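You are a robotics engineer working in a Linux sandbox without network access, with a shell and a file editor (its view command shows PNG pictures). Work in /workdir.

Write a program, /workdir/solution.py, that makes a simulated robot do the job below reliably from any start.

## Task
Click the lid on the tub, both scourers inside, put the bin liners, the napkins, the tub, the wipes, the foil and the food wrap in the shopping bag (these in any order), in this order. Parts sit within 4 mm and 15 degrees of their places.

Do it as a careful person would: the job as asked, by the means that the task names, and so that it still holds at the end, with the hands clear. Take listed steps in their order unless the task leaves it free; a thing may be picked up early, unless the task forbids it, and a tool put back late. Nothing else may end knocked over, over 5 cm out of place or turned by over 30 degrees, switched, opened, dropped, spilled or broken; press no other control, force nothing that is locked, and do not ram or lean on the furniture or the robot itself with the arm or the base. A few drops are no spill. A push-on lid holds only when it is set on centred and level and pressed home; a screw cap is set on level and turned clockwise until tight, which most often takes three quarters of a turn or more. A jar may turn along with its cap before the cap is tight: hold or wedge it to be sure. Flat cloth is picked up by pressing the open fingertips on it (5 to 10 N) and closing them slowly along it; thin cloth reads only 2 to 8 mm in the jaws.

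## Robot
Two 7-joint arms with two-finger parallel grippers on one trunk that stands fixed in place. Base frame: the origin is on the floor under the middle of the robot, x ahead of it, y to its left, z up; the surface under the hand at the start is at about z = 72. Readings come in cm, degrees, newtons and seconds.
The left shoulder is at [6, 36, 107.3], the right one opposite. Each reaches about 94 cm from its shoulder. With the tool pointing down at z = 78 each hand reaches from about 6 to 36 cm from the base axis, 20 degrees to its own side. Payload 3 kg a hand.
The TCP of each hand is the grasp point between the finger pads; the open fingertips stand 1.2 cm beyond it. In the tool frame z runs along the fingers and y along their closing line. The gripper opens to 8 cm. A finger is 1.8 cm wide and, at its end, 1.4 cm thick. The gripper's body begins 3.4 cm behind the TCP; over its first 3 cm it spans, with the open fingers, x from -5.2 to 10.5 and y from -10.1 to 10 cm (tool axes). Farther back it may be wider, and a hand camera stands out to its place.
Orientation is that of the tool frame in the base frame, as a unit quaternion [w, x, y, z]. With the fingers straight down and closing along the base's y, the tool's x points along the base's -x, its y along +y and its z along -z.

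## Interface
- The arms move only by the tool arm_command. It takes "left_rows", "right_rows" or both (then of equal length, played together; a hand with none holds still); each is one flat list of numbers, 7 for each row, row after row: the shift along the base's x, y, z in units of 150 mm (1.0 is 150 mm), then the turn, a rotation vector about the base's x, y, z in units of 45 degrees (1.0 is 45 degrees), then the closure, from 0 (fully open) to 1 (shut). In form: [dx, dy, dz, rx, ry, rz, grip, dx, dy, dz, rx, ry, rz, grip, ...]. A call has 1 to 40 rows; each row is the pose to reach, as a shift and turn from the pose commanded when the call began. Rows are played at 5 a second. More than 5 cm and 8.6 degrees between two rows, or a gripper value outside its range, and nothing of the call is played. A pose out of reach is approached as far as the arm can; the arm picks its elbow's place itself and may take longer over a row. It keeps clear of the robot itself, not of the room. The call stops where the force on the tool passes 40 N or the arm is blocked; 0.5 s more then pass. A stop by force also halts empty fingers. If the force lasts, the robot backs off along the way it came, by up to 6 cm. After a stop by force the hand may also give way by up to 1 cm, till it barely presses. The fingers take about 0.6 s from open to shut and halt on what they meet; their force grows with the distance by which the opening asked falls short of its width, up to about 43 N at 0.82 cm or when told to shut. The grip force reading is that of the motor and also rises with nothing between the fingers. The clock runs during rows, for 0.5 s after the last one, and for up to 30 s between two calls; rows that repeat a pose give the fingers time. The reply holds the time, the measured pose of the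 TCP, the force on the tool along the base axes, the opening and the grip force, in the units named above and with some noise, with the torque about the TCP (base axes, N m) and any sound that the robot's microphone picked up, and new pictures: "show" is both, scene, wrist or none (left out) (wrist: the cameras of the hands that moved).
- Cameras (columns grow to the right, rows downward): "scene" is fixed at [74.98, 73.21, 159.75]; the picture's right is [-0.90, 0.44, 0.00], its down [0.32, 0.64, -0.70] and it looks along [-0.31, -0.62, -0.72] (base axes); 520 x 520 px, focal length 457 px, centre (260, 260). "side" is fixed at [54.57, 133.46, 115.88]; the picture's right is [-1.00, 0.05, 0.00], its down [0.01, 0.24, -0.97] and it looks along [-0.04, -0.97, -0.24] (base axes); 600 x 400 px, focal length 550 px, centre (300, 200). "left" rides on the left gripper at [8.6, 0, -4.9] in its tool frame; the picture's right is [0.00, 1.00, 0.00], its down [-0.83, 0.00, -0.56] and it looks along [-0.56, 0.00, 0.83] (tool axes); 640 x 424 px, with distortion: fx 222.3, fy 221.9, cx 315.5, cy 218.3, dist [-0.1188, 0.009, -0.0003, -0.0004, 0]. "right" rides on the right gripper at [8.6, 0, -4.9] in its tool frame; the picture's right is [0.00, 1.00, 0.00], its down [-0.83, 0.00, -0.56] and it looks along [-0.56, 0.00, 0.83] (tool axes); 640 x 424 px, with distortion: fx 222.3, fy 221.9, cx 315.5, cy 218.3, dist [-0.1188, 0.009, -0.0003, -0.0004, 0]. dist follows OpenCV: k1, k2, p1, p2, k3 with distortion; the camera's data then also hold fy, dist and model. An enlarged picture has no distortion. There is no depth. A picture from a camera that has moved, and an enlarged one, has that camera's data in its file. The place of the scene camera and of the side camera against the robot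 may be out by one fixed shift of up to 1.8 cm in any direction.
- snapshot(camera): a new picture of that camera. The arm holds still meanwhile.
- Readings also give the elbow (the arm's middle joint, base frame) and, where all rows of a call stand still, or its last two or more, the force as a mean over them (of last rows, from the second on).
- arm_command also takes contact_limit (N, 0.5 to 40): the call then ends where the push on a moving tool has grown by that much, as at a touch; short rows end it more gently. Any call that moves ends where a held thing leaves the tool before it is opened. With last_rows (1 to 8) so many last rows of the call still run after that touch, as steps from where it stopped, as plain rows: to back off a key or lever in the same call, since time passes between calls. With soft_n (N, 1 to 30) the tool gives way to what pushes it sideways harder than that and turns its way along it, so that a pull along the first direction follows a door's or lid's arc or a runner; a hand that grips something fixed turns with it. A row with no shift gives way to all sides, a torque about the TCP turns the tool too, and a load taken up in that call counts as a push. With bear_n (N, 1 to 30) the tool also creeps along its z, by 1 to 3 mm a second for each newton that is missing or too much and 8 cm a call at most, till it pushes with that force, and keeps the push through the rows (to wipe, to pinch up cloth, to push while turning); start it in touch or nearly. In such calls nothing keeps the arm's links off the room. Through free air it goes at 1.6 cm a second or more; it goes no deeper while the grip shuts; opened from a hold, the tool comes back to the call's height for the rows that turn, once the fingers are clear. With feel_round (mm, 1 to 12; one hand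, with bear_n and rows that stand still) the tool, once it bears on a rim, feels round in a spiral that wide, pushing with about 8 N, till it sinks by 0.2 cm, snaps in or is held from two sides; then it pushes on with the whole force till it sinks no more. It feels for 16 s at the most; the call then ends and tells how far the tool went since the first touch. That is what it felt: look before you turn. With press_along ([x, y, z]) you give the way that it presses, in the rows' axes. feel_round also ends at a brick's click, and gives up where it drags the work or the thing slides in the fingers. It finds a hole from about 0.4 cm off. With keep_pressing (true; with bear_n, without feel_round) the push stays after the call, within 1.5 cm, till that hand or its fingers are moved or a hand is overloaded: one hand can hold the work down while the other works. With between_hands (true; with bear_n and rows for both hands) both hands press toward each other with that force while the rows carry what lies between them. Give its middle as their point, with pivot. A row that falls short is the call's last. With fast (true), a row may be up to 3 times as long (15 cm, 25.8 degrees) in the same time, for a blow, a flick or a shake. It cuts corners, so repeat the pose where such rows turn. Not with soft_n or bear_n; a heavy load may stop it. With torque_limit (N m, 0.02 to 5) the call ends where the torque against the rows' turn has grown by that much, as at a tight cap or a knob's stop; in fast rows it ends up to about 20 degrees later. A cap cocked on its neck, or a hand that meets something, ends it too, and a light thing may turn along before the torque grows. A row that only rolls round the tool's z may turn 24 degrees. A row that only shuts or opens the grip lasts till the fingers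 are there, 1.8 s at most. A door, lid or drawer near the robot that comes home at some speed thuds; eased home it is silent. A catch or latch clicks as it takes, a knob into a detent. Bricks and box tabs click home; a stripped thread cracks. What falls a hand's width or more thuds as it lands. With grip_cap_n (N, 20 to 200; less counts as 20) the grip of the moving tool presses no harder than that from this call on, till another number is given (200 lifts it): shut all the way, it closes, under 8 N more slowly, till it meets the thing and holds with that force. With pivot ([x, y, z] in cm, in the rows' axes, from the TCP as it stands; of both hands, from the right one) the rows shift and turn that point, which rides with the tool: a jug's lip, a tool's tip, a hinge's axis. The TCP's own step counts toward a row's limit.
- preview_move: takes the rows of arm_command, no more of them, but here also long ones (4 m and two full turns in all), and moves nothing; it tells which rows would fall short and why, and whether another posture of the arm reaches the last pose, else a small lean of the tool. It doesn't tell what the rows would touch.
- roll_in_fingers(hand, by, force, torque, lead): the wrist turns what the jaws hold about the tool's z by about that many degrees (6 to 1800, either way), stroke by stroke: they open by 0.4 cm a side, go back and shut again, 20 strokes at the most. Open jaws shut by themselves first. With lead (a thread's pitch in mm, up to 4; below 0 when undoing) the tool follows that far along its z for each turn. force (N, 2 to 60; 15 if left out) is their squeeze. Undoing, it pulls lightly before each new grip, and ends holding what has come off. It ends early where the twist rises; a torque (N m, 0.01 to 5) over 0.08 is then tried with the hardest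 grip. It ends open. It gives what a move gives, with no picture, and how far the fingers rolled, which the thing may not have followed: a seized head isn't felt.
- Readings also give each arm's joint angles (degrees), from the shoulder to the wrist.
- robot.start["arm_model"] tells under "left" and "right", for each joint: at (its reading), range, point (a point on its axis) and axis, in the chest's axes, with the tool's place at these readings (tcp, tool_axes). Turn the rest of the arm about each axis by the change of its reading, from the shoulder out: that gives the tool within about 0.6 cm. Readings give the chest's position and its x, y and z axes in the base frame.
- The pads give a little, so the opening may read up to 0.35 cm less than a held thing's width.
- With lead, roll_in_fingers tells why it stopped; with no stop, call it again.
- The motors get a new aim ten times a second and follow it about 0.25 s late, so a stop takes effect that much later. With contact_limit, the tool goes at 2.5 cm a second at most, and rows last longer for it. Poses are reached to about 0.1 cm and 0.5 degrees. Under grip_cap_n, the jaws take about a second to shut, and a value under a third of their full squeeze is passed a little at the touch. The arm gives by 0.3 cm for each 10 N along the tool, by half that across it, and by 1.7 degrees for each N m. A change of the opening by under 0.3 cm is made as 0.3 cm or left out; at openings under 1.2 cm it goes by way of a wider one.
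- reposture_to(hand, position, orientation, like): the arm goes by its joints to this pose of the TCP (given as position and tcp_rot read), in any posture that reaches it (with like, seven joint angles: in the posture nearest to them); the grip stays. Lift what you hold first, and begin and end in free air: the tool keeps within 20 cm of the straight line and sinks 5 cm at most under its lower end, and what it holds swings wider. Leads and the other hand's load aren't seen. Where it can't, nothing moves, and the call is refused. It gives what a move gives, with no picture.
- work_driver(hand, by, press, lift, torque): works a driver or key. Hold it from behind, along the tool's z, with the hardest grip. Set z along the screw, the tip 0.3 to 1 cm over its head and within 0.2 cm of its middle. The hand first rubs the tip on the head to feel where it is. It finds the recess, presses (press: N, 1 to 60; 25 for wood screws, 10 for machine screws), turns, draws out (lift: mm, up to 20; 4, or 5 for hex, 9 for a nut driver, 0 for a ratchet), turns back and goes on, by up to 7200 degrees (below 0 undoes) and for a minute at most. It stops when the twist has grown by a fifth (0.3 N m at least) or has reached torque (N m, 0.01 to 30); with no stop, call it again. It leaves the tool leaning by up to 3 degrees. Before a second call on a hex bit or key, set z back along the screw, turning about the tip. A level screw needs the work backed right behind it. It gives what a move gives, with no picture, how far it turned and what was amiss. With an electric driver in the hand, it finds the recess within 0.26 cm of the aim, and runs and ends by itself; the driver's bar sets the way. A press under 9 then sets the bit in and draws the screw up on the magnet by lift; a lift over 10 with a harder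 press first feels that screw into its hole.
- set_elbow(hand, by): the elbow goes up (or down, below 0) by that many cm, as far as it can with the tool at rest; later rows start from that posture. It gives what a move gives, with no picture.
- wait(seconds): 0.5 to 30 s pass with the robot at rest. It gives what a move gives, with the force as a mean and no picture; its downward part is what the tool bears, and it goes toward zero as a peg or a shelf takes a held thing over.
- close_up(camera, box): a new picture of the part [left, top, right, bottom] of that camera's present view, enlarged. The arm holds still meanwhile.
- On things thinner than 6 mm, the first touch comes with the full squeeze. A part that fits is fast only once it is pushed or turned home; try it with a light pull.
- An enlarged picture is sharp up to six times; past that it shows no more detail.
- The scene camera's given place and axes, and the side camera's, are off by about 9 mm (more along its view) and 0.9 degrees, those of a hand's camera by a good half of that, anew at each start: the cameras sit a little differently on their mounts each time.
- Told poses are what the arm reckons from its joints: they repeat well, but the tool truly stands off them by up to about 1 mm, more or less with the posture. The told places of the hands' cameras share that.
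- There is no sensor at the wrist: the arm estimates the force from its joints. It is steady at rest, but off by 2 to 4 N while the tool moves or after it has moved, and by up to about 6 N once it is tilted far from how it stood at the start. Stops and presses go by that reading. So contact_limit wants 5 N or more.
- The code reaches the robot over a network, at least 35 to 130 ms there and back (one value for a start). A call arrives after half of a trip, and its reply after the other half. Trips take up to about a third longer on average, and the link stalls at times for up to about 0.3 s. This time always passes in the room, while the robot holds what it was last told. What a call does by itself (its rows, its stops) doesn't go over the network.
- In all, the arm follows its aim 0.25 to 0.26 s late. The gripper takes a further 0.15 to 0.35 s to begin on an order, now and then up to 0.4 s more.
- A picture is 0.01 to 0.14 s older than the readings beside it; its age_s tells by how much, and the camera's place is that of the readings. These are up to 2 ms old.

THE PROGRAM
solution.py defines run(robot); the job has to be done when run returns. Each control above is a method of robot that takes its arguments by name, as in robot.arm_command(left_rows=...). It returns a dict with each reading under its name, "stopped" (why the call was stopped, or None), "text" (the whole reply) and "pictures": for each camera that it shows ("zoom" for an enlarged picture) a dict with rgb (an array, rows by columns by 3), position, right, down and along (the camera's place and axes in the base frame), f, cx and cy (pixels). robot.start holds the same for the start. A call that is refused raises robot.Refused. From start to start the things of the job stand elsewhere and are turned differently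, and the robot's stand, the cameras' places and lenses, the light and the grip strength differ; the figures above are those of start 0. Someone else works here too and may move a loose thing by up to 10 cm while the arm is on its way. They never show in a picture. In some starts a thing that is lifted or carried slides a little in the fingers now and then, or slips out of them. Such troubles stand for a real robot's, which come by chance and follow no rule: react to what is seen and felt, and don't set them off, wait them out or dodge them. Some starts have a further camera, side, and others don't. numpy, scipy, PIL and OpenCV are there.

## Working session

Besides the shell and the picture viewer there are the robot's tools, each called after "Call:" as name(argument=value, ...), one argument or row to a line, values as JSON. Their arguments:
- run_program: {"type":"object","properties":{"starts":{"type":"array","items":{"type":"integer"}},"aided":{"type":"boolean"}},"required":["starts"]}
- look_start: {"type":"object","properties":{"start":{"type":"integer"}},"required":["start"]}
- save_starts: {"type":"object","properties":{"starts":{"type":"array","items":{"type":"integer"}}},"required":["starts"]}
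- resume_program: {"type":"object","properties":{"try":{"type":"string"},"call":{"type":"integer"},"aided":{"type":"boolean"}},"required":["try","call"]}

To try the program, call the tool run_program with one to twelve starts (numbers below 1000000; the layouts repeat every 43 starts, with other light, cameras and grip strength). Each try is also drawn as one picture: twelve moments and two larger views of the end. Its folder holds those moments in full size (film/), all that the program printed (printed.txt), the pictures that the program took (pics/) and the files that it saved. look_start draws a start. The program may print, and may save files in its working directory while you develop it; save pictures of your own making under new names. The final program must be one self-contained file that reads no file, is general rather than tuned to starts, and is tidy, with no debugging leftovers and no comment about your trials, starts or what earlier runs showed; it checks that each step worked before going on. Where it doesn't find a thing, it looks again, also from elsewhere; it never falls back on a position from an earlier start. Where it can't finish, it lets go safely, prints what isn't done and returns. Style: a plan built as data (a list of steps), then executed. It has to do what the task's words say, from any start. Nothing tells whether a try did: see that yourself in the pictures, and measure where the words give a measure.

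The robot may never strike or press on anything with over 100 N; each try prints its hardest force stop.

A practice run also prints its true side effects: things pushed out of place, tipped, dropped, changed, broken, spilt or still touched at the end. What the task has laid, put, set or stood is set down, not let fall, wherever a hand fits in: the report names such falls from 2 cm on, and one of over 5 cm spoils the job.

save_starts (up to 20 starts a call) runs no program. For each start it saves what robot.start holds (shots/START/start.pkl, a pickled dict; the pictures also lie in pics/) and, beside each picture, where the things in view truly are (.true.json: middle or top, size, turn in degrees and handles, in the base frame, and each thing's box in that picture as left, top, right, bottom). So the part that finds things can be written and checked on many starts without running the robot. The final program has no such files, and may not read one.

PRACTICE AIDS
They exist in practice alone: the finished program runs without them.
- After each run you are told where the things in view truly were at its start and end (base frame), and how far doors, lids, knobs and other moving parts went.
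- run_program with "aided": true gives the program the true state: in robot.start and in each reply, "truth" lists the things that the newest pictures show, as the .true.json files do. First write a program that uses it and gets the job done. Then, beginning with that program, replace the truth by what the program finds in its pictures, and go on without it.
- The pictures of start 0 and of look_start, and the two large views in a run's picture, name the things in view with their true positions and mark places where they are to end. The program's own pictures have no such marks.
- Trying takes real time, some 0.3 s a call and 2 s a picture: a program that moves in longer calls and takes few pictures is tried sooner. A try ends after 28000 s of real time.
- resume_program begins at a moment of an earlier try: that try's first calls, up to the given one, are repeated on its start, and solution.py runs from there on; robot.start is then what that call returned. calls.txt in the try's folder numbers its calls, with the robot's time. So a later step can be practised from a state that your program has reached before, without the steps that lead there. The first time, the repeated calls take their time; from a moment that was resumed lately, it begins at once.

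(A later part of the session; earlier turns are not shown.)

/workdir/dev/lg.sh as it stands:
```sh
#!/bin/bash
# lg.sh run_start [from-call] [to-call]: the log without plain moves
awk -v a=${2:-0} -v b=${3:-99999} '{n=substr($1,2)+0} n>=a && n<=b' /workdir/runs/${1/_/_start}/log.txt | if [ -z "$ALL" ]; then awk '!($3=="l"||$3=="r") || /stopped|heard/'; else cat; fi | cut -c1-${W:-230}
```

Call:
run_program(
  starts=[55,56,57,58,59,60,61,62,63,64,65,66],
  aided=true,
)

```text
start 55: the program ran to its end; ended at 492 s after 368 calls; force stops 0; side effects: none; picture: runs/054_start55/film.png
truly, at the start (base frame, cm): tub middle [69.3, 23.3, 73.0], turned -108.0 degrees; steel scourer middle [50.6, 34.2, 73.7], turned 61.0 degrees; steel scourer middle [52.4, 19.6, 73.7], turned 50.0 degrees; tub lid middle [64.0, 38.0, 73.4], turned -130.0 degrees; bin liners middle [80.4, 18.6, 74.6], turned 107.0 degrees; shopping bag middle [62.4, -4.0, 79.2]; napkins middle [85.0, -24.4, 74.1], turned 144.0 degrees; wipes middle [84.2, -50.6, 73.6], turned 31.0 degrees; foil middle [52.6, -41.1, 74.1], turned -95.0 degrees; food wrap middle [60.5, -41.1, 74.1], turned -174.0 degrees
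truly, at the end (base frame, cm): tub middle [63.7, -4.4, 81.0], turned -140.0 degrees; steel scourer middle [61.8, -6.2, 81.9], turned 41.0 degrees; steel scourer middle [65.5, -3.1, 82.2], turned -32.0 degrees; tub lid middle [63.7, -4.6, 82.8], turned -140.0 degrees; bin liners middle [58.8, 4.4, 74.6], turned -46.0 degrees; shopping bag middle [61.6, -3.7, 79.3]; napkins middle [65.6, -0.3, 78.3]; wipes middle [62.4, -8.5, 77.8]; foil middle [61.8, -2.7, 74.2], turned -138.0 degrees; food wrap middle [62.4, -10.8, 74.2], turned 128.0 degrees
Setback: the fingers missed the tub
Done.
end 491.5

start 56: the program ran to its end; ended at 473 s after 359 calls; force stops 0; side effects: none; picture: runs/054_start56/film.png
truly, at the start (base frame, cm): tub middle [55.5, 19.7, 73.0], turned -29.0 degrees; steel scourer middle [41.7, 16.4, 73.7], turned 20.0 degrees; steel scourer middle [56.0, 39.9, 73.7], turned -85.0 degrees; tub lid middle [45.2, 33.5, 73.4], turned -9.0 degrees; bin liners middle [75.2, 20.1, 74.6], turned -157.0 degrees; shopping bag middle [52.4, -4.0, 79.2]; napkins middle [67.8, -33.1, 74.1], turned -118.0 degrees; wipes middle [65.3, -49.1, 73.6], turned 130.0 degrees; foil middle [42.1, -40.0, 74.1], turned -93.0 degrees; food wrap middle [52.5, -39.9, 74.1], turned -167.0 degrees
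truly, at the end (base frame, cm): tub middle [53.6, -4.9, 81.0], turned 39.0 degrees; steel scourer middle [55.5, -3.6, 82.2], turned 143.0 degrees; steel scourer middle [51.7, -6.7, 81.9], turned 47.0 degrees; tub lid middle [53.7, -5.1, 82.8], turned 39.0 degrees; bin liners middle [48.2, 4.6, 74.6], turned 134.0 degrees; shopping bag middle [51.7, -4.0, 79.3]; napkins middle [55.0, -0.8, 78.3]; wipes middle [52.1, -8.7, 77.8]; foil middle [51.4, -2.7, 74.2], turned -138.0 degrees; food wrap middle [52.5, -11.3, 74.2], turned -50.0 degrees
Done.
end 472.6

start 57: the program ran to its end; ended at 533 s after 425 calls; force stops 0; side effects: none; picture: runs/054_start57/film.png
truly, at the start (base frame, cm): tub middle [69.6, 9.3, 73.0], turned 56.0 degrees; steel scourer middle [49.3, 32.4, 73.7], turned -153.0 degrees; steel scourer middle [40.4, 15.7, 73.7], turned 147.0 degrees; tub lid middle [68.8, 24.9, 73.4], turned -34.0 degrees; bin liners middle [47.9, 22.5, 74.6], turned -2.0 degrees; shopping bag middle [52.4, -4.0, 79.2]; napkins middle [72.3, -21.6, 74.1], turned -153.0 degrees; wipes middle [68.7, -40.5, 73.6], turned 156.0 degrees; foil middle [43.0, -40.5, 74.1], turned -81.0 degrees; food wrap middle [50.8, -37.7, 74.1], turned -180.0 degrees
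truly, at the end (base frame, cm): tub middle [53.3, -4.7, 81.0], turned -140.0 degrees; steel scourer middle [51.4, -6.5, 81.9], turned 7.0 degrees; steel scourer middle [55.1, -3.4, 82.2], turned -83.0 degrees; tub lid middle [53.3, -4.9, 82.8], turned 40.0 degrees; bin liners middle [48.3, 4.7, 74.6], turned -47.0 degrees; shopping bag middle [51.7, -3.7, 79.3]; napkins middle [54.8, -0.1, 78.3]; wipes middle [52.2, -8.5, 77.8]; foil middle [51.6, -2.7, 74.1], turned 41.0 degrees; food wrap middle [52.4, -10.9, 74.2], turned 130.0 degrees
Done.
end 533.4

start 58: the program ran to its end; ended at 497 s after 392 calls; force stops 0; side effects: none; picture: runs/054_start58/film.png
truly, at the start (base frame, cm): tub middle [68.2, 35.8, 73.0], turned -47.0 degrees; steel scourer middle [74.6, 23.5, 73.7], turned 7.0 degrees; steel scourer middle [51.2, 21.6, 73.7], turned 28.0 degrees; tub lid middle [55.0, 35.9, 73.4], turned 0.0 degrees; bin liners middle [61.9, 20.5, 74.6], turned -36.0 degrees; shopping bag middle [62.4, -4.0, 79.2]; napkins middle [85.1, -22.1, 74.1], turned 40.0 degrees; wipes middle [91.0, -37.6, 73.6], turned 77.0 degrees; foil middle [50.7, -36.5, 74.1], turned -97.0 degrees; food wrap middle [59.5, -32.4, 74.1], turned 178.0 degrees
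truly, at the end (base frame, cm): tub middle [64.0, -5.0, 81.1], turned 40.0 degrees; steel scourer middle [65.9, -3.7, 82.3], turned 107.0 degrees; steel scourer middle [62.1, -6.8, 82.0], turned 128.0 degrees; tub lid middle [64.0, -5.2, 82.9], turned 40.0 degrees; bin liners middle [59.2, 2.9, 74.6], turned -47.0 degrees; shopping bag middle [61.7, -4.0, 79.3]; napkins middle [66.3, -1.6, 78.3]; wipes middle [62.1, -9.1, 77.8]; foil middle [62.7, -2.9, 74.1], turned -138.0 degrees; food wrap middle [62.6, -11.7, 74.2], turned 128.0 degrees
Done.
end 497.2

start 59: the program ran to its end; ended at 597 s after 422 calls; force stops 1, the hardest at 40 N; side effects: none; picture: runs/054_start59/film.png
truly, at the start (base frame, cm): tub middle [53.8, 9.1, 73.0], turned -77.0 degrees; steel scourer middle [72.7, -3.3, 73.7], turned 98.0 degrees; steel scourer middle [55.5, -5.7, 73.7], turned -105.0 degrees; tub lid middle [41.1, 11.7, 73.4], turned -25.0 degrees; bin liners middle [46.5, -8.1, 74.6], turned -85.0 degrees; shopping bag middle [47.5, -29.0, 79.2]; napkins middle [59.1, -52.3, 74.1], turned 38.0 degrees; wipes middle [57.6, -66.7, 73.6], turned -67.0 degrees; foil middle [36.6, -70.0, 74.1], turned -77.0 degrees; food wrap middle [46.5, -60.3, 74.1], turned 178.0 degrees
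truly, at the end (base frame, cm): tub middle [48.4, -30.0, 81.0], turned -141.0 degrees; steel scourer middle [50.3, -28.7, 82.2], turned 50.0 degrees; steel scourer middle [46.4, -31.8, 81.9], turned -130.0 degrees; tub lid middle [48.5, -30.2, 82.8], turned -141.0 degrees; bin liners middle [43.7, -21.1, 74.6], turned -46.0 degrees; shopping bag middle [46.8, -28.9, 79.3]; napkins middle [50.6, -25.7, 78.3]; wipes middle [47.0, -33.9, 77.8]; foil middle [46.5, -28.3, 74.1], turned -138.0 degrees; food wrap middle [47.1, -36.4, 74.2], turned 129.0 degrees
Setback: the fingers met something over the foil
Setback: the right hand stopped: stopped in row 1 (right hand): the force on the tool passed its limit at 40 N (the readings are from after the stop); the commanded pose is now the measured one
Done.
end 596.8

start 60: the program ran to its end; ended at 589 s after 436 calls; force stops 0; side effects: none; picture: runs/054_start60/film.png
truly, at the start (base frame, cm): tub middle [42.0, -23.0, 73.0], turned 10.0 degrees; steel scourer middle [31.4, -20.7, 73.7], turned 47.0 degrees; steel scourer middle [37.2, -9.9, 73.7], turned -93.0 degrees; tub lid middle [55.8, -1.2, 73.4], turned -158.0 degrees; bin liners middle [60.7, -11.8, 74.6], turned -65.0 degrees; shopping bag middle [42.5, -44.0, 79.2]; napkins middle [60.6, -58.9, 74.1], turned 86.0 degrees; wipes middle [56.5, -87.8, 73.6], turned 146.0 degrees; foil middle [32.0, -82.9, 74.1], turned 90.0 degrees; food wrap middle [38.5, -72.6, 74.1], turned -177.0 degrees
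truly, at the end (base frame, cm): tub middle [43.3, -45.3, 81.1], turned -139.0 degrees; steel scourer middle [45.1, -44.0, 82.3], turned -151.0 degrees; steel scourer middle [41.4, -47.2, 81.9], turned 69.0 degrees; tub lid middle [43.3, -45.5, 82.9], turned 41.0 degrees; bin liners middle [39.6, -37.1, 74.6], turned -46.0 degrees; shopping bag middle [41.8, -44.0, 79.3]; napkins middle [46.0, -41.8, 78.3]; wipes middle [42.1, -48.4, 77.8]; foil middle [41.3, -42.6, 74.2], turned 35.0 degrees; food wrap middle [40.9, -50.9, 74.2], turned -45.0 degrees
Done.
end 588.7

start 61: the program ran to its end; ended at 452 s after 334 calls; force stops 0; side effects: none; picture: runs/054_start61/film.png
truly, at the start (base frame, cm): tub middle [60.7, 37.8, 73.0], turned 3.0 degrees; steel scourer middle [45.9, 40.1, 73.7], turned -108.0 degrees; steel scourer middle [46.6, 24.4, 73.7], turned 115.0 degrees; tub lid middle [68.0, 16.0, 73.4], turned -17.0 degrees; bin liners middle [48.0, 49.8, 74.6], turned -109.0 degrees; shopping bag middle [47.4, 1.0, 79.2]; napkins middle [67.0, -13.0, 74.1], turned 151.0 degrees; wipes middle [63.4, -40.2, 73.6], turned -93.0 degrees; foil middle [39.7, -31.8, 74.1], turned -84.0 degrees; food wrap middle [49.3, -26.9, 74.1], turned 7.0 degrees
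truly, at the end (base frame, cm): tub middle [48.7, 0.2, 81.0], turned 39.0 degrees; steel scourer middle [46.8, -1.6, 81.9], turned -102.0 degrees; steel scourer middle [50.5, 1.5, 82.2], turned 62.0 degrees; tub lid middle [48.7, 0.0, 82.8], turned 39.0 degrees; bin liners middle [44.0, 9.2, 74.6], turned -47.0 degrees; shopping bag middle [46.7, 1.1, 79.3]; napkins middle [50.7, 4.8, 78.3]; wipes middle [47.3, -3.6, 77.8]; foil middle [46.8, 2.2, 74.2], turned -138.0 degrees; food wrap middle [47.7, -6.0, 74.2], turned 129.0 degrees
Done.
end 451.9

start 62: the program ran to its end; ended at 444 s after 364 calls; force stops 0; side effects: none; picture: runs/054_start62/film.png
truly, at the start (base frame, cm): tub middle [68.1, 27.3, 73.0], turned 23.0 degrees; steel scourer middle [53.6, 29.2, 73.7], turned 88.0 degrees; steel scourer middle [45.8, 26.3, 73.7], turned 134.0 degrees; tub lid middle [57.4, 39.8, 73.4], turned 141.0 degrees; bin liners middle [85.6, 33.1, 74.6], turned 126.0 degrees; shopping bag middle [57.4, 1.0, 79.2]; napkins middle [79.9, -18.1, 74.1], turned 35.0 degrees; wipes middle [63.0, -39.4, 73.6], turned 1.0 degrees; foil middle [53.3, -33.9, 74.1], turned 75.0 degrees; food wrap middle [78.7, -42.3, 74.1], turned 26.0 degrees
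truly, at the end (base frame, cm): tub middle [58.8, 0.4, 81.0], turned 40.0 degrees; steel scourer middle [57.0, -1.5, 82.0], turned 96.0 degrees; steel scourer middle [60.8, 1.7, 82.2], turned -151.0 degrees; tub lid middle [58.9, 0.2, 82.8], turned -141.0 degrees; bin liners middle [54.0, 9.3, 74.6], turned -45.0 degrees; shopping bag middle [56.6, 1.1, 79.3]; napkins middle [60.7, 4.5, 78.3]; wipes middle [57.1, -3.6, 77.8]; foil middle [56.2, 1.8, 74.1], turned 42.0 degrees; food wrap middle [57.2, -5.8, 74.2], turned -51.0 degrees
Done.
end 443.9

start 63: the program ran to its end; ended at 501 s after 386 calls; force stops 0; side effects: none; picture: runs/054_start63/film.png
truly, at the start (base frame, cm): tub middle [52.2, 20.9, 73.0], turned 18.0 degrees; steel scourer middle [49.0, 35.8, 73.7], turned -24.0 degrees; steel scourer middle [34.5, 35.2, 73.7], turned 113.0 degrees; tub lid middle [31.0, 22.1, 73.4], turned -104.0 degrees; bin liners middle [67.5, 15.4, 74.6], turned 36.0 degrees; shopping bag middle [42.4, -4.0, 79.2]; napkins middle [63.2, -22.0, 74.1], turned -98.0 degrees; wipes middle [48.6, -49.4, 73.6], turned -176.0 degrees; foil middle [33.5, -40.2, 74.1], turned -95.0 degrees; food wrap middle [40.7, -36.5, 74.1], turned 179.0 degrees
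truly, at the end (base frame, cm): tub middle [43.8, -4.8, 80.9], turned 40.0 degrees; steel scourer middle [45.7, -3.5, 82.1], turned -13.0 degrees; steel scourer middle [41.9, -6.6, 81.8], turned 120.0 degrees; tub lid middle [43.8, -5.0, 82.7], turned -140.0 degrees; bin liners middle [38.7, 4.3, 74.6], turned -46.0 degrees; shopping bag middle [41.6, -3.8, 79.3]; napkins middle [45.3, -0.1, 78.3]; wipes middle [42.2, -8.0, 77.8]; foil middle [41.4, -2.2, 74.1], turned -138.0 degrees; food wrap middle [42.0, -11.1, 74.2], turned -51.0 degrees
Setback: the right hand stopped: stopped in row 4 (right hand): the held thing left the tool; the commanded pose is now the measured one
Done.
end 500.8

start 64: the program ran to its end; ended at 576 s after 408 calls; force stops 0; side effects: none; picture: runs/054_start64/film.png
truly, at the start (base frame, cm): tub middle [63.0, 14.9, 73.0], turned 81.0 degrees; steel scourer middle [38.3, 36.1, 73.7], turned 53.0 degrees; steel scourer middle [47.0, 22.2, 73.7], turned -112.0 degrees; tub lid middle [51.1, 42.1, 73.4], turned -163.0 degrees; bin liners middle [68.1, 30.4, 74.6], turned -114.0 degrees; shopping bag middle [47.4, 1.0, 79.2]; napkins middle [72.6, -14.9, 74.1], turned -153.0 degrees; wipes middle [54.7, -42.8, 73.6], turned -175.0 degrees; foil middle [38.8, -30.2, 74.1], turned -87.0 degrees; food wrap middle [45.5, -28.2, 74.1], turned 179.0 degrees
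truly, at the end (base frame, cm): tub middle [48.1, 0.3, 81.1], turned 36.0 degrees; steel scourer middle [46.0, -1.4, 81.9], turned 25.0 degrees; steel scourer middle [50.0, 1.4, 82.4], turned -166.0 degrees; tub lid middle [48.1, 0.0, 82.9], turned -144.0 degrees; bin liners middle [44.0, 8.9, 74.6], turned -52.0 degrees; shopping bag middle [46.7, 1.2, 79.3]; napkins middle [51.3, 3.0, 78.3]; wipes middle [47.5, -3.8, 77.8]; foil middle [46.3, 2.7, 74.2], turned 41.0 degrees; food wrap middle [46.8, -5.0, 74.2], turned 127.0 degrees
Setback: there is no way into the bag for the napkins, held as it is
Done.
end 576.0

start 65: the program ran to its end; ended at 492 s after 390 calls; force stops 0; side effects: none; picture: runs/054_start65/film.png
truly, at the start (base frame, cm): tub middle [35.9, 21.6, 73.0], turned -102.0 degrees; steel scourer middle [57.0, 29.9, 73.7], turned -77.0 degrees; steel scourer middle [32.2, 35.4, 73.7], turned 72.0 degrees; tub lid middle [47.6, 27.1, 73.4], turned -110.0 degrees; bin liners middle [63.3, 13.3, 74.6], turned 153.0 degrees; shopping bag middle [42.4, -4.0, 79.2]; napkins middle [53.4, -24.1, 74.1], turned 8.0 degrees; wipes middle [67.0, -41.3, 73.6], turned -176.0 degrees; foil middle [32.0, -41.0, 74.1], turned 94.0 degrees; food wrap middle [42.3, -39.3, 74.1], turned 179.0 degrees
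truly, at the end (base frame, cm): tub middle [43.5, -4.1, 81.1], turned -139.0 degrees; steel scourer middle [41.7, -6.0, 81.9], turned -59.0 degrees; steel scourer middle [45.4, -2.8, 82.2], turned -60.0 degrees; tub lid middle [43.6, -4.3, 82.9], turned -139.0 degrees; bin liners middle [38.9, 4.2, 74.6], turned -46.0 degrees; shopping bag middle [41.7, -3.9, 79.3]; napkins middle [45.7, -0.3, 78.3]; wipes middle [42.8, -9.0, 77.8]; foil middle [41.7, -2.5, 74.1], turned -137.0 degrees; food wrap middle [42.3, -10.8, 74.2], turned 129.0 degrees
Setback: the right hand stopped: stopped in row 3 (right hand): the held thing left the tool; the commanded pose is now the measured one
Setback: the closed tub slipped out
Done.
end 492.3

start 66: the program ran to its end; ended at 687 s after 520 calls; force stops 0; side effects: none; picture: runs/054_start66/film.png
truly, at the start (base frame, cm): tub middle [60.9, 13.7, 73.0], turned 13.0 degrees; steel scourer middle [32.9, 30.2, 73.7], turned 38.0 degrees; steel scourer middle [45.1, 26.0, 73.7], turned -34.0 degrees; tub lid middle [62.0, 32.0, 73.4], turned -145.0 degrees; bin liners middle [68.6, 1.0, 74.6], turned -28.0 degrees; shopping bag middle [47.4, -9.0, 79.2]; napkins middle [62.6, -32.3, 74.1], turned -144.0 degrees; wipes middle [61.0, -52.8, 73.6], turned -8.0 degrees; foil middle [35.8, -36.5, 74.1], turned -92.0 degrees; food wrap middle [43.7, -40.8, 74.1], turned -172.0 degrees
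truly, at the end (base frame, cm): tub middle [45.1, -14.5, 78.0], turned 45.0 degrees; steel scourer middle [43.4, -15.9, 79.2], turned 78.0 degrees; steel scourer middle [46.8, -12.4, 78.9], turned 10.0 degrees; tub lid middle [44.9, -14.1, 79.8], turned -135.0 degrees; bin liners middle [42.9, -0.2, 74.6], turned 137.0 degrees; shopping bag middle [46.3, -7.4, 77.3]; napkins middle [50.3, -5.8, 77.1]; wipes middle [48.9, -8.4, 73.6]; foil middle [45.8, -30.5, 74.2], turned -114.0 degrees
Setback: the right hand stopped: stopped in row 6 (right hand): the held thing left the tool; the commanded pose is now the measured one
Setback: the right hand stopped: stopped in row 5 (right hand): the held thing left the tool; the commanded pose is now the measured one
Setback: the foil is not to be seen on the table
Setback: the foil is not to be seen on the table
Setback: the foil is not to be seen on the table
Done.
end 686.9
```

```bash
cd /workdir; dev/lg.sh 054_66 170 | cut -c1-260
```

```text
#170 t=239.2 viewpoint 0.0s right [ 48.2  -8.3 112.1] y30 p0 r0
#172 t=241.9 seen 0.3s bag (46.7,-9.2,-0) d0.30 e0.75  droop [] 
#172 t=241.9 ===== put_in_bag ['bin liners']
#174 t=241.9 preview left hand would fall short: row 8, 9, 10, 11, 12 (row 8: the arm would meet the other arm; short by 8.0 cm and 43.0 degrees; another posture of the arm reaches the last pose)
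#176 t=253.3 transfer 7.6s bin liners left c4.3 [68.6  0.8 75.2] y-101 p0 r-10 o7.8 0.0 step[0.6 7.9]
#178 t=257.2 seen 0.1s bin line (68.6,0.9,80) d0.27 e0.13   
#180 t=257.2 transfer 0.3s bin liners left c3.3 [68.7  0.9 75.2] y-100 p0 r-10 o7.8 0.0 step[0.6 7.9]
#182 t=259.6 seen 1.1s bin line (68.6,0.9,80) d0.26 e0.07; closed t (60.4,13.4,13) d0.15 e0.09   
#184 t=259.6 transfer 0.4s bin liners left c3.2 [68.7  0.9 75.2] y-100 p0 r-10 o7.8 0.0 step[0.6 7.9]
#192 t=273.8 placement 0.1s bin liners left c1.5 [44.1 -1.3 75.5] y-136 p0 r-20 o5.9 0.0 step[ 0.4 -1.2]
#195 t=278.0 seen 0.1s @food wr (47.2,-16.5,39) d0.24 e0.22   
#196 t=278.0 placement 0.1s bin liners left c1.4 [44.1 -1.3 75.5] y-136 p0 r-20 o5.9 0.0 step[ 0.4 -1.2]
#199 t=285.1 l 10 [44.21, -1.41, 75.2] F [-2.2, -0.7, -0.7] w 5.1 ff 17.7 q [36, 39, 9, 112, -8, 50, -86] {'contact_limit': 8} stopped in row 10 (left hand): the force on the tool changed by as much as was asked; the commanded pos
#204 t=290.9 seen 0.1s @food wr (47.1,-16.5,39) d0.24 e0.12; @bin lin (43.6,-1.0,44) d0.23 e0.10   
#205 t=290.9 viewpoint 0.0s left [ 45.1 -10.1 112.1] y-150 p0 r0
#207 t=292.8 seen 0.2s wipes (60.9,-52.9,83) d0.40 e0.17; @food wr (46.8,-16.5,39) d0.24 e0.21; bag (46.5,-9.1,-0) d0.30 e0.55  droop [] 
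#207 t=292.8 ===== put_in_bag ['foil']
#209 t=292.8 preview right hand would fall short: row 7, 8, 9, 10 (row 7: the arm would meet the other arm; short by 14.6 cm and 19.0 degrees; another posture of the arm reaches the last pose)
#211 t=299.6 transfer 1.1s foil right c2.1 [ 35.9 -36.7  75.3] y88 p0 r0 o6.8 0.0 step[ 5.7 -5.7]
#214 t=304.5 seen 0.1s wipes (61.0,-52.9,82) d0.30 e0.13; napkins (62.8,-32.5,34) d0.31 e0.34; foil (36.0,-36.6,88) d0.24 e0.24   
#216 t=304.5 transfer 0.1s foil right c1.4 [ 36.  -36.6  75.3] y88 p0 r0 o6.8 0.0 step[ 5.7 -5.7]
#218 t=306.9 seen 0.3s    
#220 t=306.9 transfer 0.1s foil right c1.3 [ 36.  -36.6  75.3] y88 p0 r0 o6.8 0.0 step[ 5.7 -5.7]
#228 t=320.9 placement 0.0s foil right c0.7 [46.5 -8.3 75.6] y42 p0 r0 o4.9 0.0 step[0. 0.]
#229 t=322.7 r 6 [41.63, -42.28, 97.74] F [0.6, -0.8, 0.1] w 2.63 ff 0.1 q [27, -31, -39, 158, -25, 50, -80]  heard: thud stopped in row 6 (right hand): the held thing left the tool; the commanded pose is now the measured one
#229 t=322.7 PRINT Setback: the right hand stopped: stopped in row 6 (right hand): the held thing left the tool; the commanded pose is now the measured one
#229 t=322.7 ===== recover []
#232 t=325.7 seen 0.4s wipes (61.0,-52.9,82) d0.30 e0.13; napkins (62.9,-32.5,34) d0.31 e0.37; foil (45.7,-42.6,89) d0.24 e0.05   
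#232 t=325.7 ===== fold_handle_out []
#233 t=325.7 viewpoint 0.0s right [ 46.5  -7.3 112.1] y90 p0 r0
#235 t=328.9 seen 0.1s @food wr (47.1,-16.2,39) d0.24 e0.39; bag (46.8,-8.8,-1) d0.30 e0.86!!  droop [] 
#235 t=328.9 ===== put_in_bag ['foil']
#237 t=328.9 transfer 0.1s foil right c0.8 [ 45.7 -42.6  75.3] y89 p0 r0 o6.8 0.0 step[0. 0.]
#239 t=332.0 seen 0.1s wipes (61.0,-52.9,82) d0.27 e0.12; napkins (63.0,-32.4,34) d0.31 e0.39; foil (45.8,-42.6,89) d0.24 e0.07   
#241 t=332.0 transfer 0.0s foil right c0.7 [ 45.8 -42.6  75.3] y89 p0 r0 o6.8 0.0 step[0. 0.]
#243 t=334.1 seen 0.7s foil (45.7,-42.6,89) d0.16 e0.03   
#245 t=334.1 transfer 0.0s foil right c0.6 [ 45.7 -42.6  75.3] y89 p0 r0 o6.8 0.0 step[0. 0.]
#253 t=347.3 placement 0.0s foil right c0.6 [46.8 -8.  75.6] y41 p0 r0 o4.9 0.0 step[0. 0.]
#255 t=350.9 r 9 [46.27, -27.09, 97.95] F [0.3, 0.1, -0.8] w 2.63 ff 0.1 q [40, -18, -29, 150, -12, 46, -46]  stopped in row 5 (right hand): the held thing left the tool; the commanded pose is now the measured one
#255 t=350.9 PRINT Setback: the right hand stopped: stopped in row 5 (right hand): the held thing left the tool; the commanded pose is now the measured one
#255 t=350.9 ===== recover []
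#257 t=352.5 seen 0.8s napkins (62.9,-32.4,34) d0.30 e0.32   
#257 t=352.5 ===== fold_handle_out []
#258 t=352.5 viewpoint 0.0s right [ 47.8  -7.2 112.1] y60 p0 r0
#260 t=355.5 seen 0.4s   droop [] 
#260 t=355.5 ===== put_in_bag ['foil']
#261 t=355.5 viewpoint 0.0s right [ 37.1 -43.  112.1] y60 p0 r0
#263 t=358.7 seen 0.1s    
#264 t=358.7 viewpoint 0.0s right [ 27.9 -27.1 112.1] y0 p0 r0
#266 t=361.6 seen 0.1s    
#267 t=361.6 viewpoint 0.0s right [ 55.5 -43.  112.1] y120 p0 r0
#269 t=366.3 seen 0.1s wipes (61.0,-52.8,82) d0.27 e0.05; napkins (63.0,-32.3,34) d0.30 e0.35   
#270 t=366.3 viewpoint 0.0s right [ 44.  -59.8 112.1] y90 p0 r0
#272 t=368.4 seen 0.2s    
#273 t=368.4 viewpoint 0.0s right [ 44.  -27.8 112.1] y90 p0 r0
#275 t=371.3 seen 0.2s napkins (62.9,-32.3,35) d0.30 e0.33   
#276 t=371.3 viewpoint 0.0s right [ 72.  -59.9 112.1] y90 p0 r0
#278 t=374.6 seen 0.1s wipes (61.2,-52.8,82) d0.27 e0.16; napkins (63.0,-32.2,34) d0.30 e0.37   
#279 t=374.6 viewpoint 0.0s right [ 28.  -66.6 112.1] y30 p0 r0
#281 t=377.7 seen 0.2s foil (45.0,-33.7,244) d0.75 e3.26!!   
#283 t=377.7 transfer 1.4s foil right c4.3 [ 45.  -33.7  75.3] y64 p0 r0 o6.8 0.0 step[ 0. -8.]
#285 t=382.1 seen 0.2s napkins (63.0,-32.2,35) d0.30 e0.44; foil LOST   
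#286 t=382.1 viewpoint 0.0s right [ 35.8 -49.6 112.1] y60 p0 r0
#288 t=384.3 seen 0.2s    
#289 t=384.3 viewpoint 0.0s right [ 26.6 -33.7 112.1] y-0 p0 r0
#291 t=387.2 seen 0.1s    
#292 t=387.2 viewpoint 0.0s right [ 54.2 -49.6 112.1] y120 p0 r0
#294 t=391.9 seen 0.1s wipes (61.1,-52.8,81) d0.27 e0.14; napkins (63.1,-32.2,35) d0.30 e0.48   
#295 t=391.9 viewpoint 0.0s right [ 62.4 -41.4 112.1] y180 p0 r0
#297 t=394.8 seen 0.1s wipes (61.1,-52.8,82) d0.27 e0.07; napkins (62.9,-32.2,35) d0.30 e0.28   
#298 t=394.8 viewpoint 0.0s right [ 53.2 -73.4 112.1] y120 p0 r0
#300 t=397.8 seen 0.1s wipes (61.1,-52.8,81) d0.27 e0.12   
#301 t=397.8 viewpoint 0.0s right [ 44.  -27.8 112.1] y90 p0 r0
#303 t=401.2 seen 0.2s    
#304 t=401.2 viewpoint 0.0s right [ 62.8 -25.6 112.1] y-60 p0 r0
#306 t=407.0 seen 0.8s napkins (62.8,-32.4,35) d0.30 e0.21   
#307 t=407.0 viewpoint 0.0s right [ 72.  -39.1 112.1] y-90 p0 r0
#309 t=409.8 seen 0.1s wipes (61.0,-52.8,81) d0.27 e0.04; napkins (62.7,-32.4,35) d0.30 e0.17   
#310 t=409.8 viewpoint 0.0s right [ 62.8   6.4 112.1] y-60 p0 r0
#312 t=413.3 seen 0.1s @food wr (46.1,-15.7,41) d0.45 e0.44   
#313 t=413.3 viewpoint 0.0s right [ 25.7  22.6 112.1] y0 p0 r0
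#315 t=416.4 seen 0.1s    
#316 t=416.4 viewpoint 0.0s left [ 56.2  31.7 112.1] y-30 p0 r0
#319 t=423.7 seen 0.2s    
#320 t=423.7 viewpoint 0.0s left [ 28.2  47.8 112.1] y-30 p0 r0
#322 t=426.5 seen 0.0s    
#323 t=426.5 viewpoint 0.0s left [ 62.9  54.4 112.1] y-60 p0 r0
#325 t=429.1 seen 0.0s    
#325 t=429.1 PRINT Setback: the foil is not to be seen on the table
#325 t=429.1 ===== recover []
#327 t=430.7 seen 0.1s    
#327 t=430.7 ===== put_in_bag ['foil']
#328 t=430.7 viewpoint 0.0s right [ 36.5 -33.7 105.1] y-0 p0 r0
#331 t=436.1 seen 0.6s    
#332 t=436.1 viewpoint 0.0s right [ 45.  -42.2 105.1] y90 p0 r0
#334 t=440.3 seen 0.1s napkins (62.9,-32.4,35) d0.30 e0.26   
#335 t=440.3 viewpoint 0.0s right [ 53.5 -33.7 105.1] y180 p0 r0
#337 t=444.0 seen 0.3s wipes (60.9,-52.7,82) d0.27 e0.10; napkins (62.6,-32.3,35) d0.26 e0.04   
#338 t=444.0 viewpoint 0.0s right [ 56.3 -48.5 105.1] y150 p0 r0
#340 t=446.3 seen 0.2s wipes (61.0,-52.7,82) d0.27 e0.10; napkins (62.7,-32.2,35) d0.26 e0.10   
#341 t=446.3 viewpoint 0.0s right [ 48.2 -64.8 105.1] y120 p0 r0
#343 t=449.3 seen 0.2s wipes (61.0,-52.7,81) d0.27 e0.09   
#344 t=449.3 viewpoint 0.0s right [ 52.5  -9.4 105.1] y180 p0 r0
#346 t=453.9 seen 0.7s napkins (62.6,-32.2,35) d0.26 e0.12; @bin lin (43.9,-0.7,44) d0.23 e0.32   
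#347 t=453.9 viewpoint 0.0s right [ 74.8 -41.5 105.1] y180 p0 r0
#349 t=458.1 seen 0.2s wipes (61.0,-52.6,82) d0.27 e0.17   
#350 t=458.1 viewpoint 0.0s right [ 72.  -66.  105.1] y90 p0 r0
#352 t=462.0 seen 0.1s wipes (61.1,-52.7,81) d0.27 e0.17   
#353 t=462.0 viewpoint 0.0s right [ 76.3 -16.9 105.1] y120 p0 r0
#355 t=465.4 seen 0.4s napkins (62.6,-32.1,35) d0.26 e0.21   
#356 t=465.4 preview right hand would fall short: row 1 (row 1: joint 1 at its end (1 is at the shoulder); short by 10.0 cm and 0.0 degrees; another posture of the arm reaches the last pose)
#358 t=472.9 REPOSTURE right [18.1, -19.5, -3.4, 123.3, -1.7, 75.9, 15.3] None
#359 t=472.9 viewpoint 0.0s right [ 48.3  15.2 105.1] y120 p0 r0
#361 t=477.4 seen 0.5s @bin lin (43.8,-0.6,44) d0.23 e0.29   
#362 t=477.4 viewpoint 0.0s left [ 64.7  26.8 105.1] y-30 p0 r0
#365 t=486.3 seen 0.2s    
#366 t=486.3 viewpoint 0.0s left [ 36.8  42.8 105.1] y-30 p0 r0
#368 t=489.9 seen 0.1s    
#369 t=489.9 viewpoint 0.0s left [ 67.9  45.9 105.1] y-60 p0 r0
#371 t=493.2 seen 0.2s    
#371 t=493.2 PRINT Setback: the foil is not to be seen on the table
#371 t=493.2 ===== recover []
#372 t=493.2 seen 0.2s    
#372 t=493.2 ===== put_in_bag ['foil']
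#373 t=493.2 viewpoint 0.0s right [ 49.1 -33.7  97.1] y0 p0 r0
#376 t=500.4 seen 0.5s wipes (61.1,-52.7,82) d0.27 e0.10; napkins (62.7,-32.2,35) d0.26 e0.15; @bin lin (43.8,-0.6,44) d0.23 e0.28   
#377 t=500.4 viewpoint 0.0s right [ 49.3 -36.1  97.1] y150 p0 r0
#380 t=507.0 seen 0.3s napkins (62.8,-32.3,35) d0.24 e0.19   
#381 t=507.0 viewpoint 0.0s right [ 40.3 -41.8  97.1] y60 p0 r0
#383 t=510.9 seen 0.2s wipes (61.1,-52.8,82) d0.27 e0.10   
#384 t=510.9 viewpoint 0.0s right [ 48.7 -49.6  97.1] y120 p0 r0
#386 t=514.0 seen 0.1s wipes (61.1,-52.8,81) d0.23 e0.07   
#387 t=514.0 viewpoint 0.0s right [ 41.5 -61.7  97.1] y60 p0 r0
#389 t=516.9 seen 0.2s    
#390 t=516.9 viewpoint 0.0s right [46.1 -5.9 97.1] y60 p0 r0
#392 t=521.5 seen 0.4s @bin lin (43.8,-0.7,44) d0.23 e0.19; @foil (52.6,-15.4,244) d0.44 e16.55!!; bag (46.8,-8.8,-0) d0.90 e1.16   
#392 t=521.5 PRINT Setback: the foil is not to be seen on the table
#392 t=521.5 ===== recover []
#393 t=521.5 seen 0.1s @bin lin (43.8,-0.8,44) d0.23 e0.19; @foil (52.5,-15.4,245) d0.44 e16.56!!   
#393 t=521.5 ===== put_in_bag ['wipes']
#395 t=521.5 transfer 0.4s wipes right c3.6 [ 61.1 -52.9  74. ] y81 p0 r0 o8.0 0.0 step[0. 0.]
#397 t=526.5 seen 0.1s wipes (61.2,-52.8,81) d0.23 e0.18   
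#399 t=526.5 transfer 0.0s wipes right c3.5 [ 61.2 -52.8  74. ] y81 p0 r0 o8.0 0.0 step[0. 0.]
#401 t=528.9 seen 0.1s wipes (61.1,-52.8,81) d0.16 e0.11   
#403 t=528.9 transfer 0.0s wipes right c3.5 [ 61.1 -52.8  74. ] y81 p0 r0 o8.0 0.0 step[0. 0.]
#411 t=541.5 placement 0.0s wipes right c3.4 [ 48.4 -13.5  78.5] y-10 p0 r0 o6.6 0.0 step[-0.2  0.7]
#414 t=547.2 seen 0.5s @bin lin (43.8,-0.9,45) d0.23 e0.24   
#415 t=547.2 placement 0.0s wipes right c3.2 [ 48.4 -13.5  78.5] y-10 p0 r0 o6.6 0.0 step[-0.2  0.7]
#423 t=560.4 seen 1.5s @bin lin (43.8,-0.9,45) d0.23 e0.29; @wipes (48.3,-7.5,192) d0.39 e0.35   
#424 t=560.4 viewpoint 0.0s right [ 48.7  -8.8 112.1] y0 p0 r0
#426 t=563.7 seen 0.7s @foil (52.6,-15.5,245) d0.44 e16.49!!  droop [] 
#426 t=563.7 ===== put_in_bag ['napkins']
#426 t=563.7 transfer 1.2s napkins None
#426 t=563.7 free_spots 1.7s napkins ['left', 'right'] 80
#428 t=563.7 transfer 3.3s napkins right c2.6 [ 65.3 -30.5  74.8] y35 p28 r0 o8.0 3.0 step[0. 0.]
#431 t=575.4 seen 0.2s napkins (62.9,-32.3,35) d0.24 e0.27   
#433 t=575.4 transfer 0.8s napkins right c2.4 [ 65.3 -30.6  74.8] y35 p28 r0 o8.0 3.0 step[0. 0.]
#435 t=578.5 seen 0.1s napkins (62.8,-32.3,35) d0.15 e0.17   
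#437 t=578.5 transfer 0.5s napkins right c2.2 [ 65.2 -30.6  74.8] y35 p28 r0 o8.0 3.0 step[0. 0.]
#445 t=591.5 placement 0.2s napkins right c0.2 [ 67.5 -31.5  74.8] y0 p28 r0 o8.0 3.0 step[0. 0.]
#447 t=593.9 seen 0.0s    
#448 t=593.9 placement 0.0s napkins right c0.1 [ 67.5 -31.5  74.8] y0 p28 r0 o8.0 3.0 step[0. 0.]
#455 t=602.9 seen 0.0s napkins (64.6,-31.5,-1) d0.15 e0.14   
#457 t=602.9 transfer 0.5s napkins right c3.6 [ 64.6 -31.5  74.8] y-1 p0 r0 o8.0 0.0 step[0. 0.]
#459 t=605.6 seen 0.6s napkins (64.6,-31.5,-1) d0.15 e0.07   
#461 t=605.6 transfer 0.0s napkins right c3.4 [ 64.6 -31.5  74.8] y-1 p0 r0 o8.0 0.0 step[0. 0.]
#469 t=617.8 placement 0.0s napkins right c3.4 [50.1 -6.2 79.3] y-7 p0 r0 o6.3 0.0 step[-1.  -0.8]
#472 t=622.7 seen 0.5s    
#473 t=622.7 placement 0.0s napkins right c3.4 [50.1 -6.2 79.3] y-7 p0 r0 o6.3 0.0 step[-1.  -0.8]
#481 t=636.0 seen 0.7s @bin lin (43.2,-0.3,46) d0.22 e0.27; @napkins (50.2,-5.8,-2) d0.22 e0.37   
#482 t=636.0 viewpoint 0.0s right [ 48.7  -8.8 112.1] y0 p0 r0
#484 t=638.5 seen 0.6s @foil (51.0,-16.2,253) d0.86 e15.25!!  droop [] 
#484 t=638.5 ===== put_in_bag ['closed tub']
#486 t=638.5 preview left hand would fall short: row 6, 7, 8, 9 (row 6: the arm would meet the other arm; short by 13.6 cm and 14.0 degrees; another posture of the arm reaches the last pose)
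#488 t=643.4 transfer 0.6s closed tub left c4.7 [60.4 13.4 75.6] y13 p0 r0 o8.0 0.0 step[0. 0.]
#490 t=647.0 seen 0.1s    
#492 t=647.0 transfer 0.2s closed tub left c3.9 [60.4 13.4 75.6] y13 p0 r0 o8.0 0.0 step[0. 0.]
#494 t=649.7 seen 0.0s    
#496 t=649.7 transfer 0.2s closed tub left c4.0 [60.4 13.4 75.6] y13 p0 r0 o8.0 0.0 step[0. 0.]
#504 t=663.4 placement 0.1s closed tub left c3.3 [ 45.5 -14.6  81.4] y45 p15 r0 o6.5 0.36 step[0. 0.]
#507 t=668.1 seen 0.5s    
#508 t=668.1 placement 0.1s closed tub left c3.1 [ 45.5 -14.6  81.4] y45 p15 r0 o6.5 0.36 step[0. 0.]
#516 t=680.0 seen 0.7s @foil (52.1,-15.4,248) d0.59 e16.35!!; @closed  (45.2,-14.5,47) d0.22 e0.13   
#517 t=680.0 viewpoint 0.0s left [ 48.4  -7.9 112.1] y30 p0 r0
#519 t=682.5 seen 0.7s @bin lin (43.2,-0.4,45) d0.22 e0.34; @foil (52.1,-15.3,248) d0.59 e16.45!!  droop [] 
#519 t=682.5 ===== withdraw []
#520 t=686.9 PRINT Done.
```

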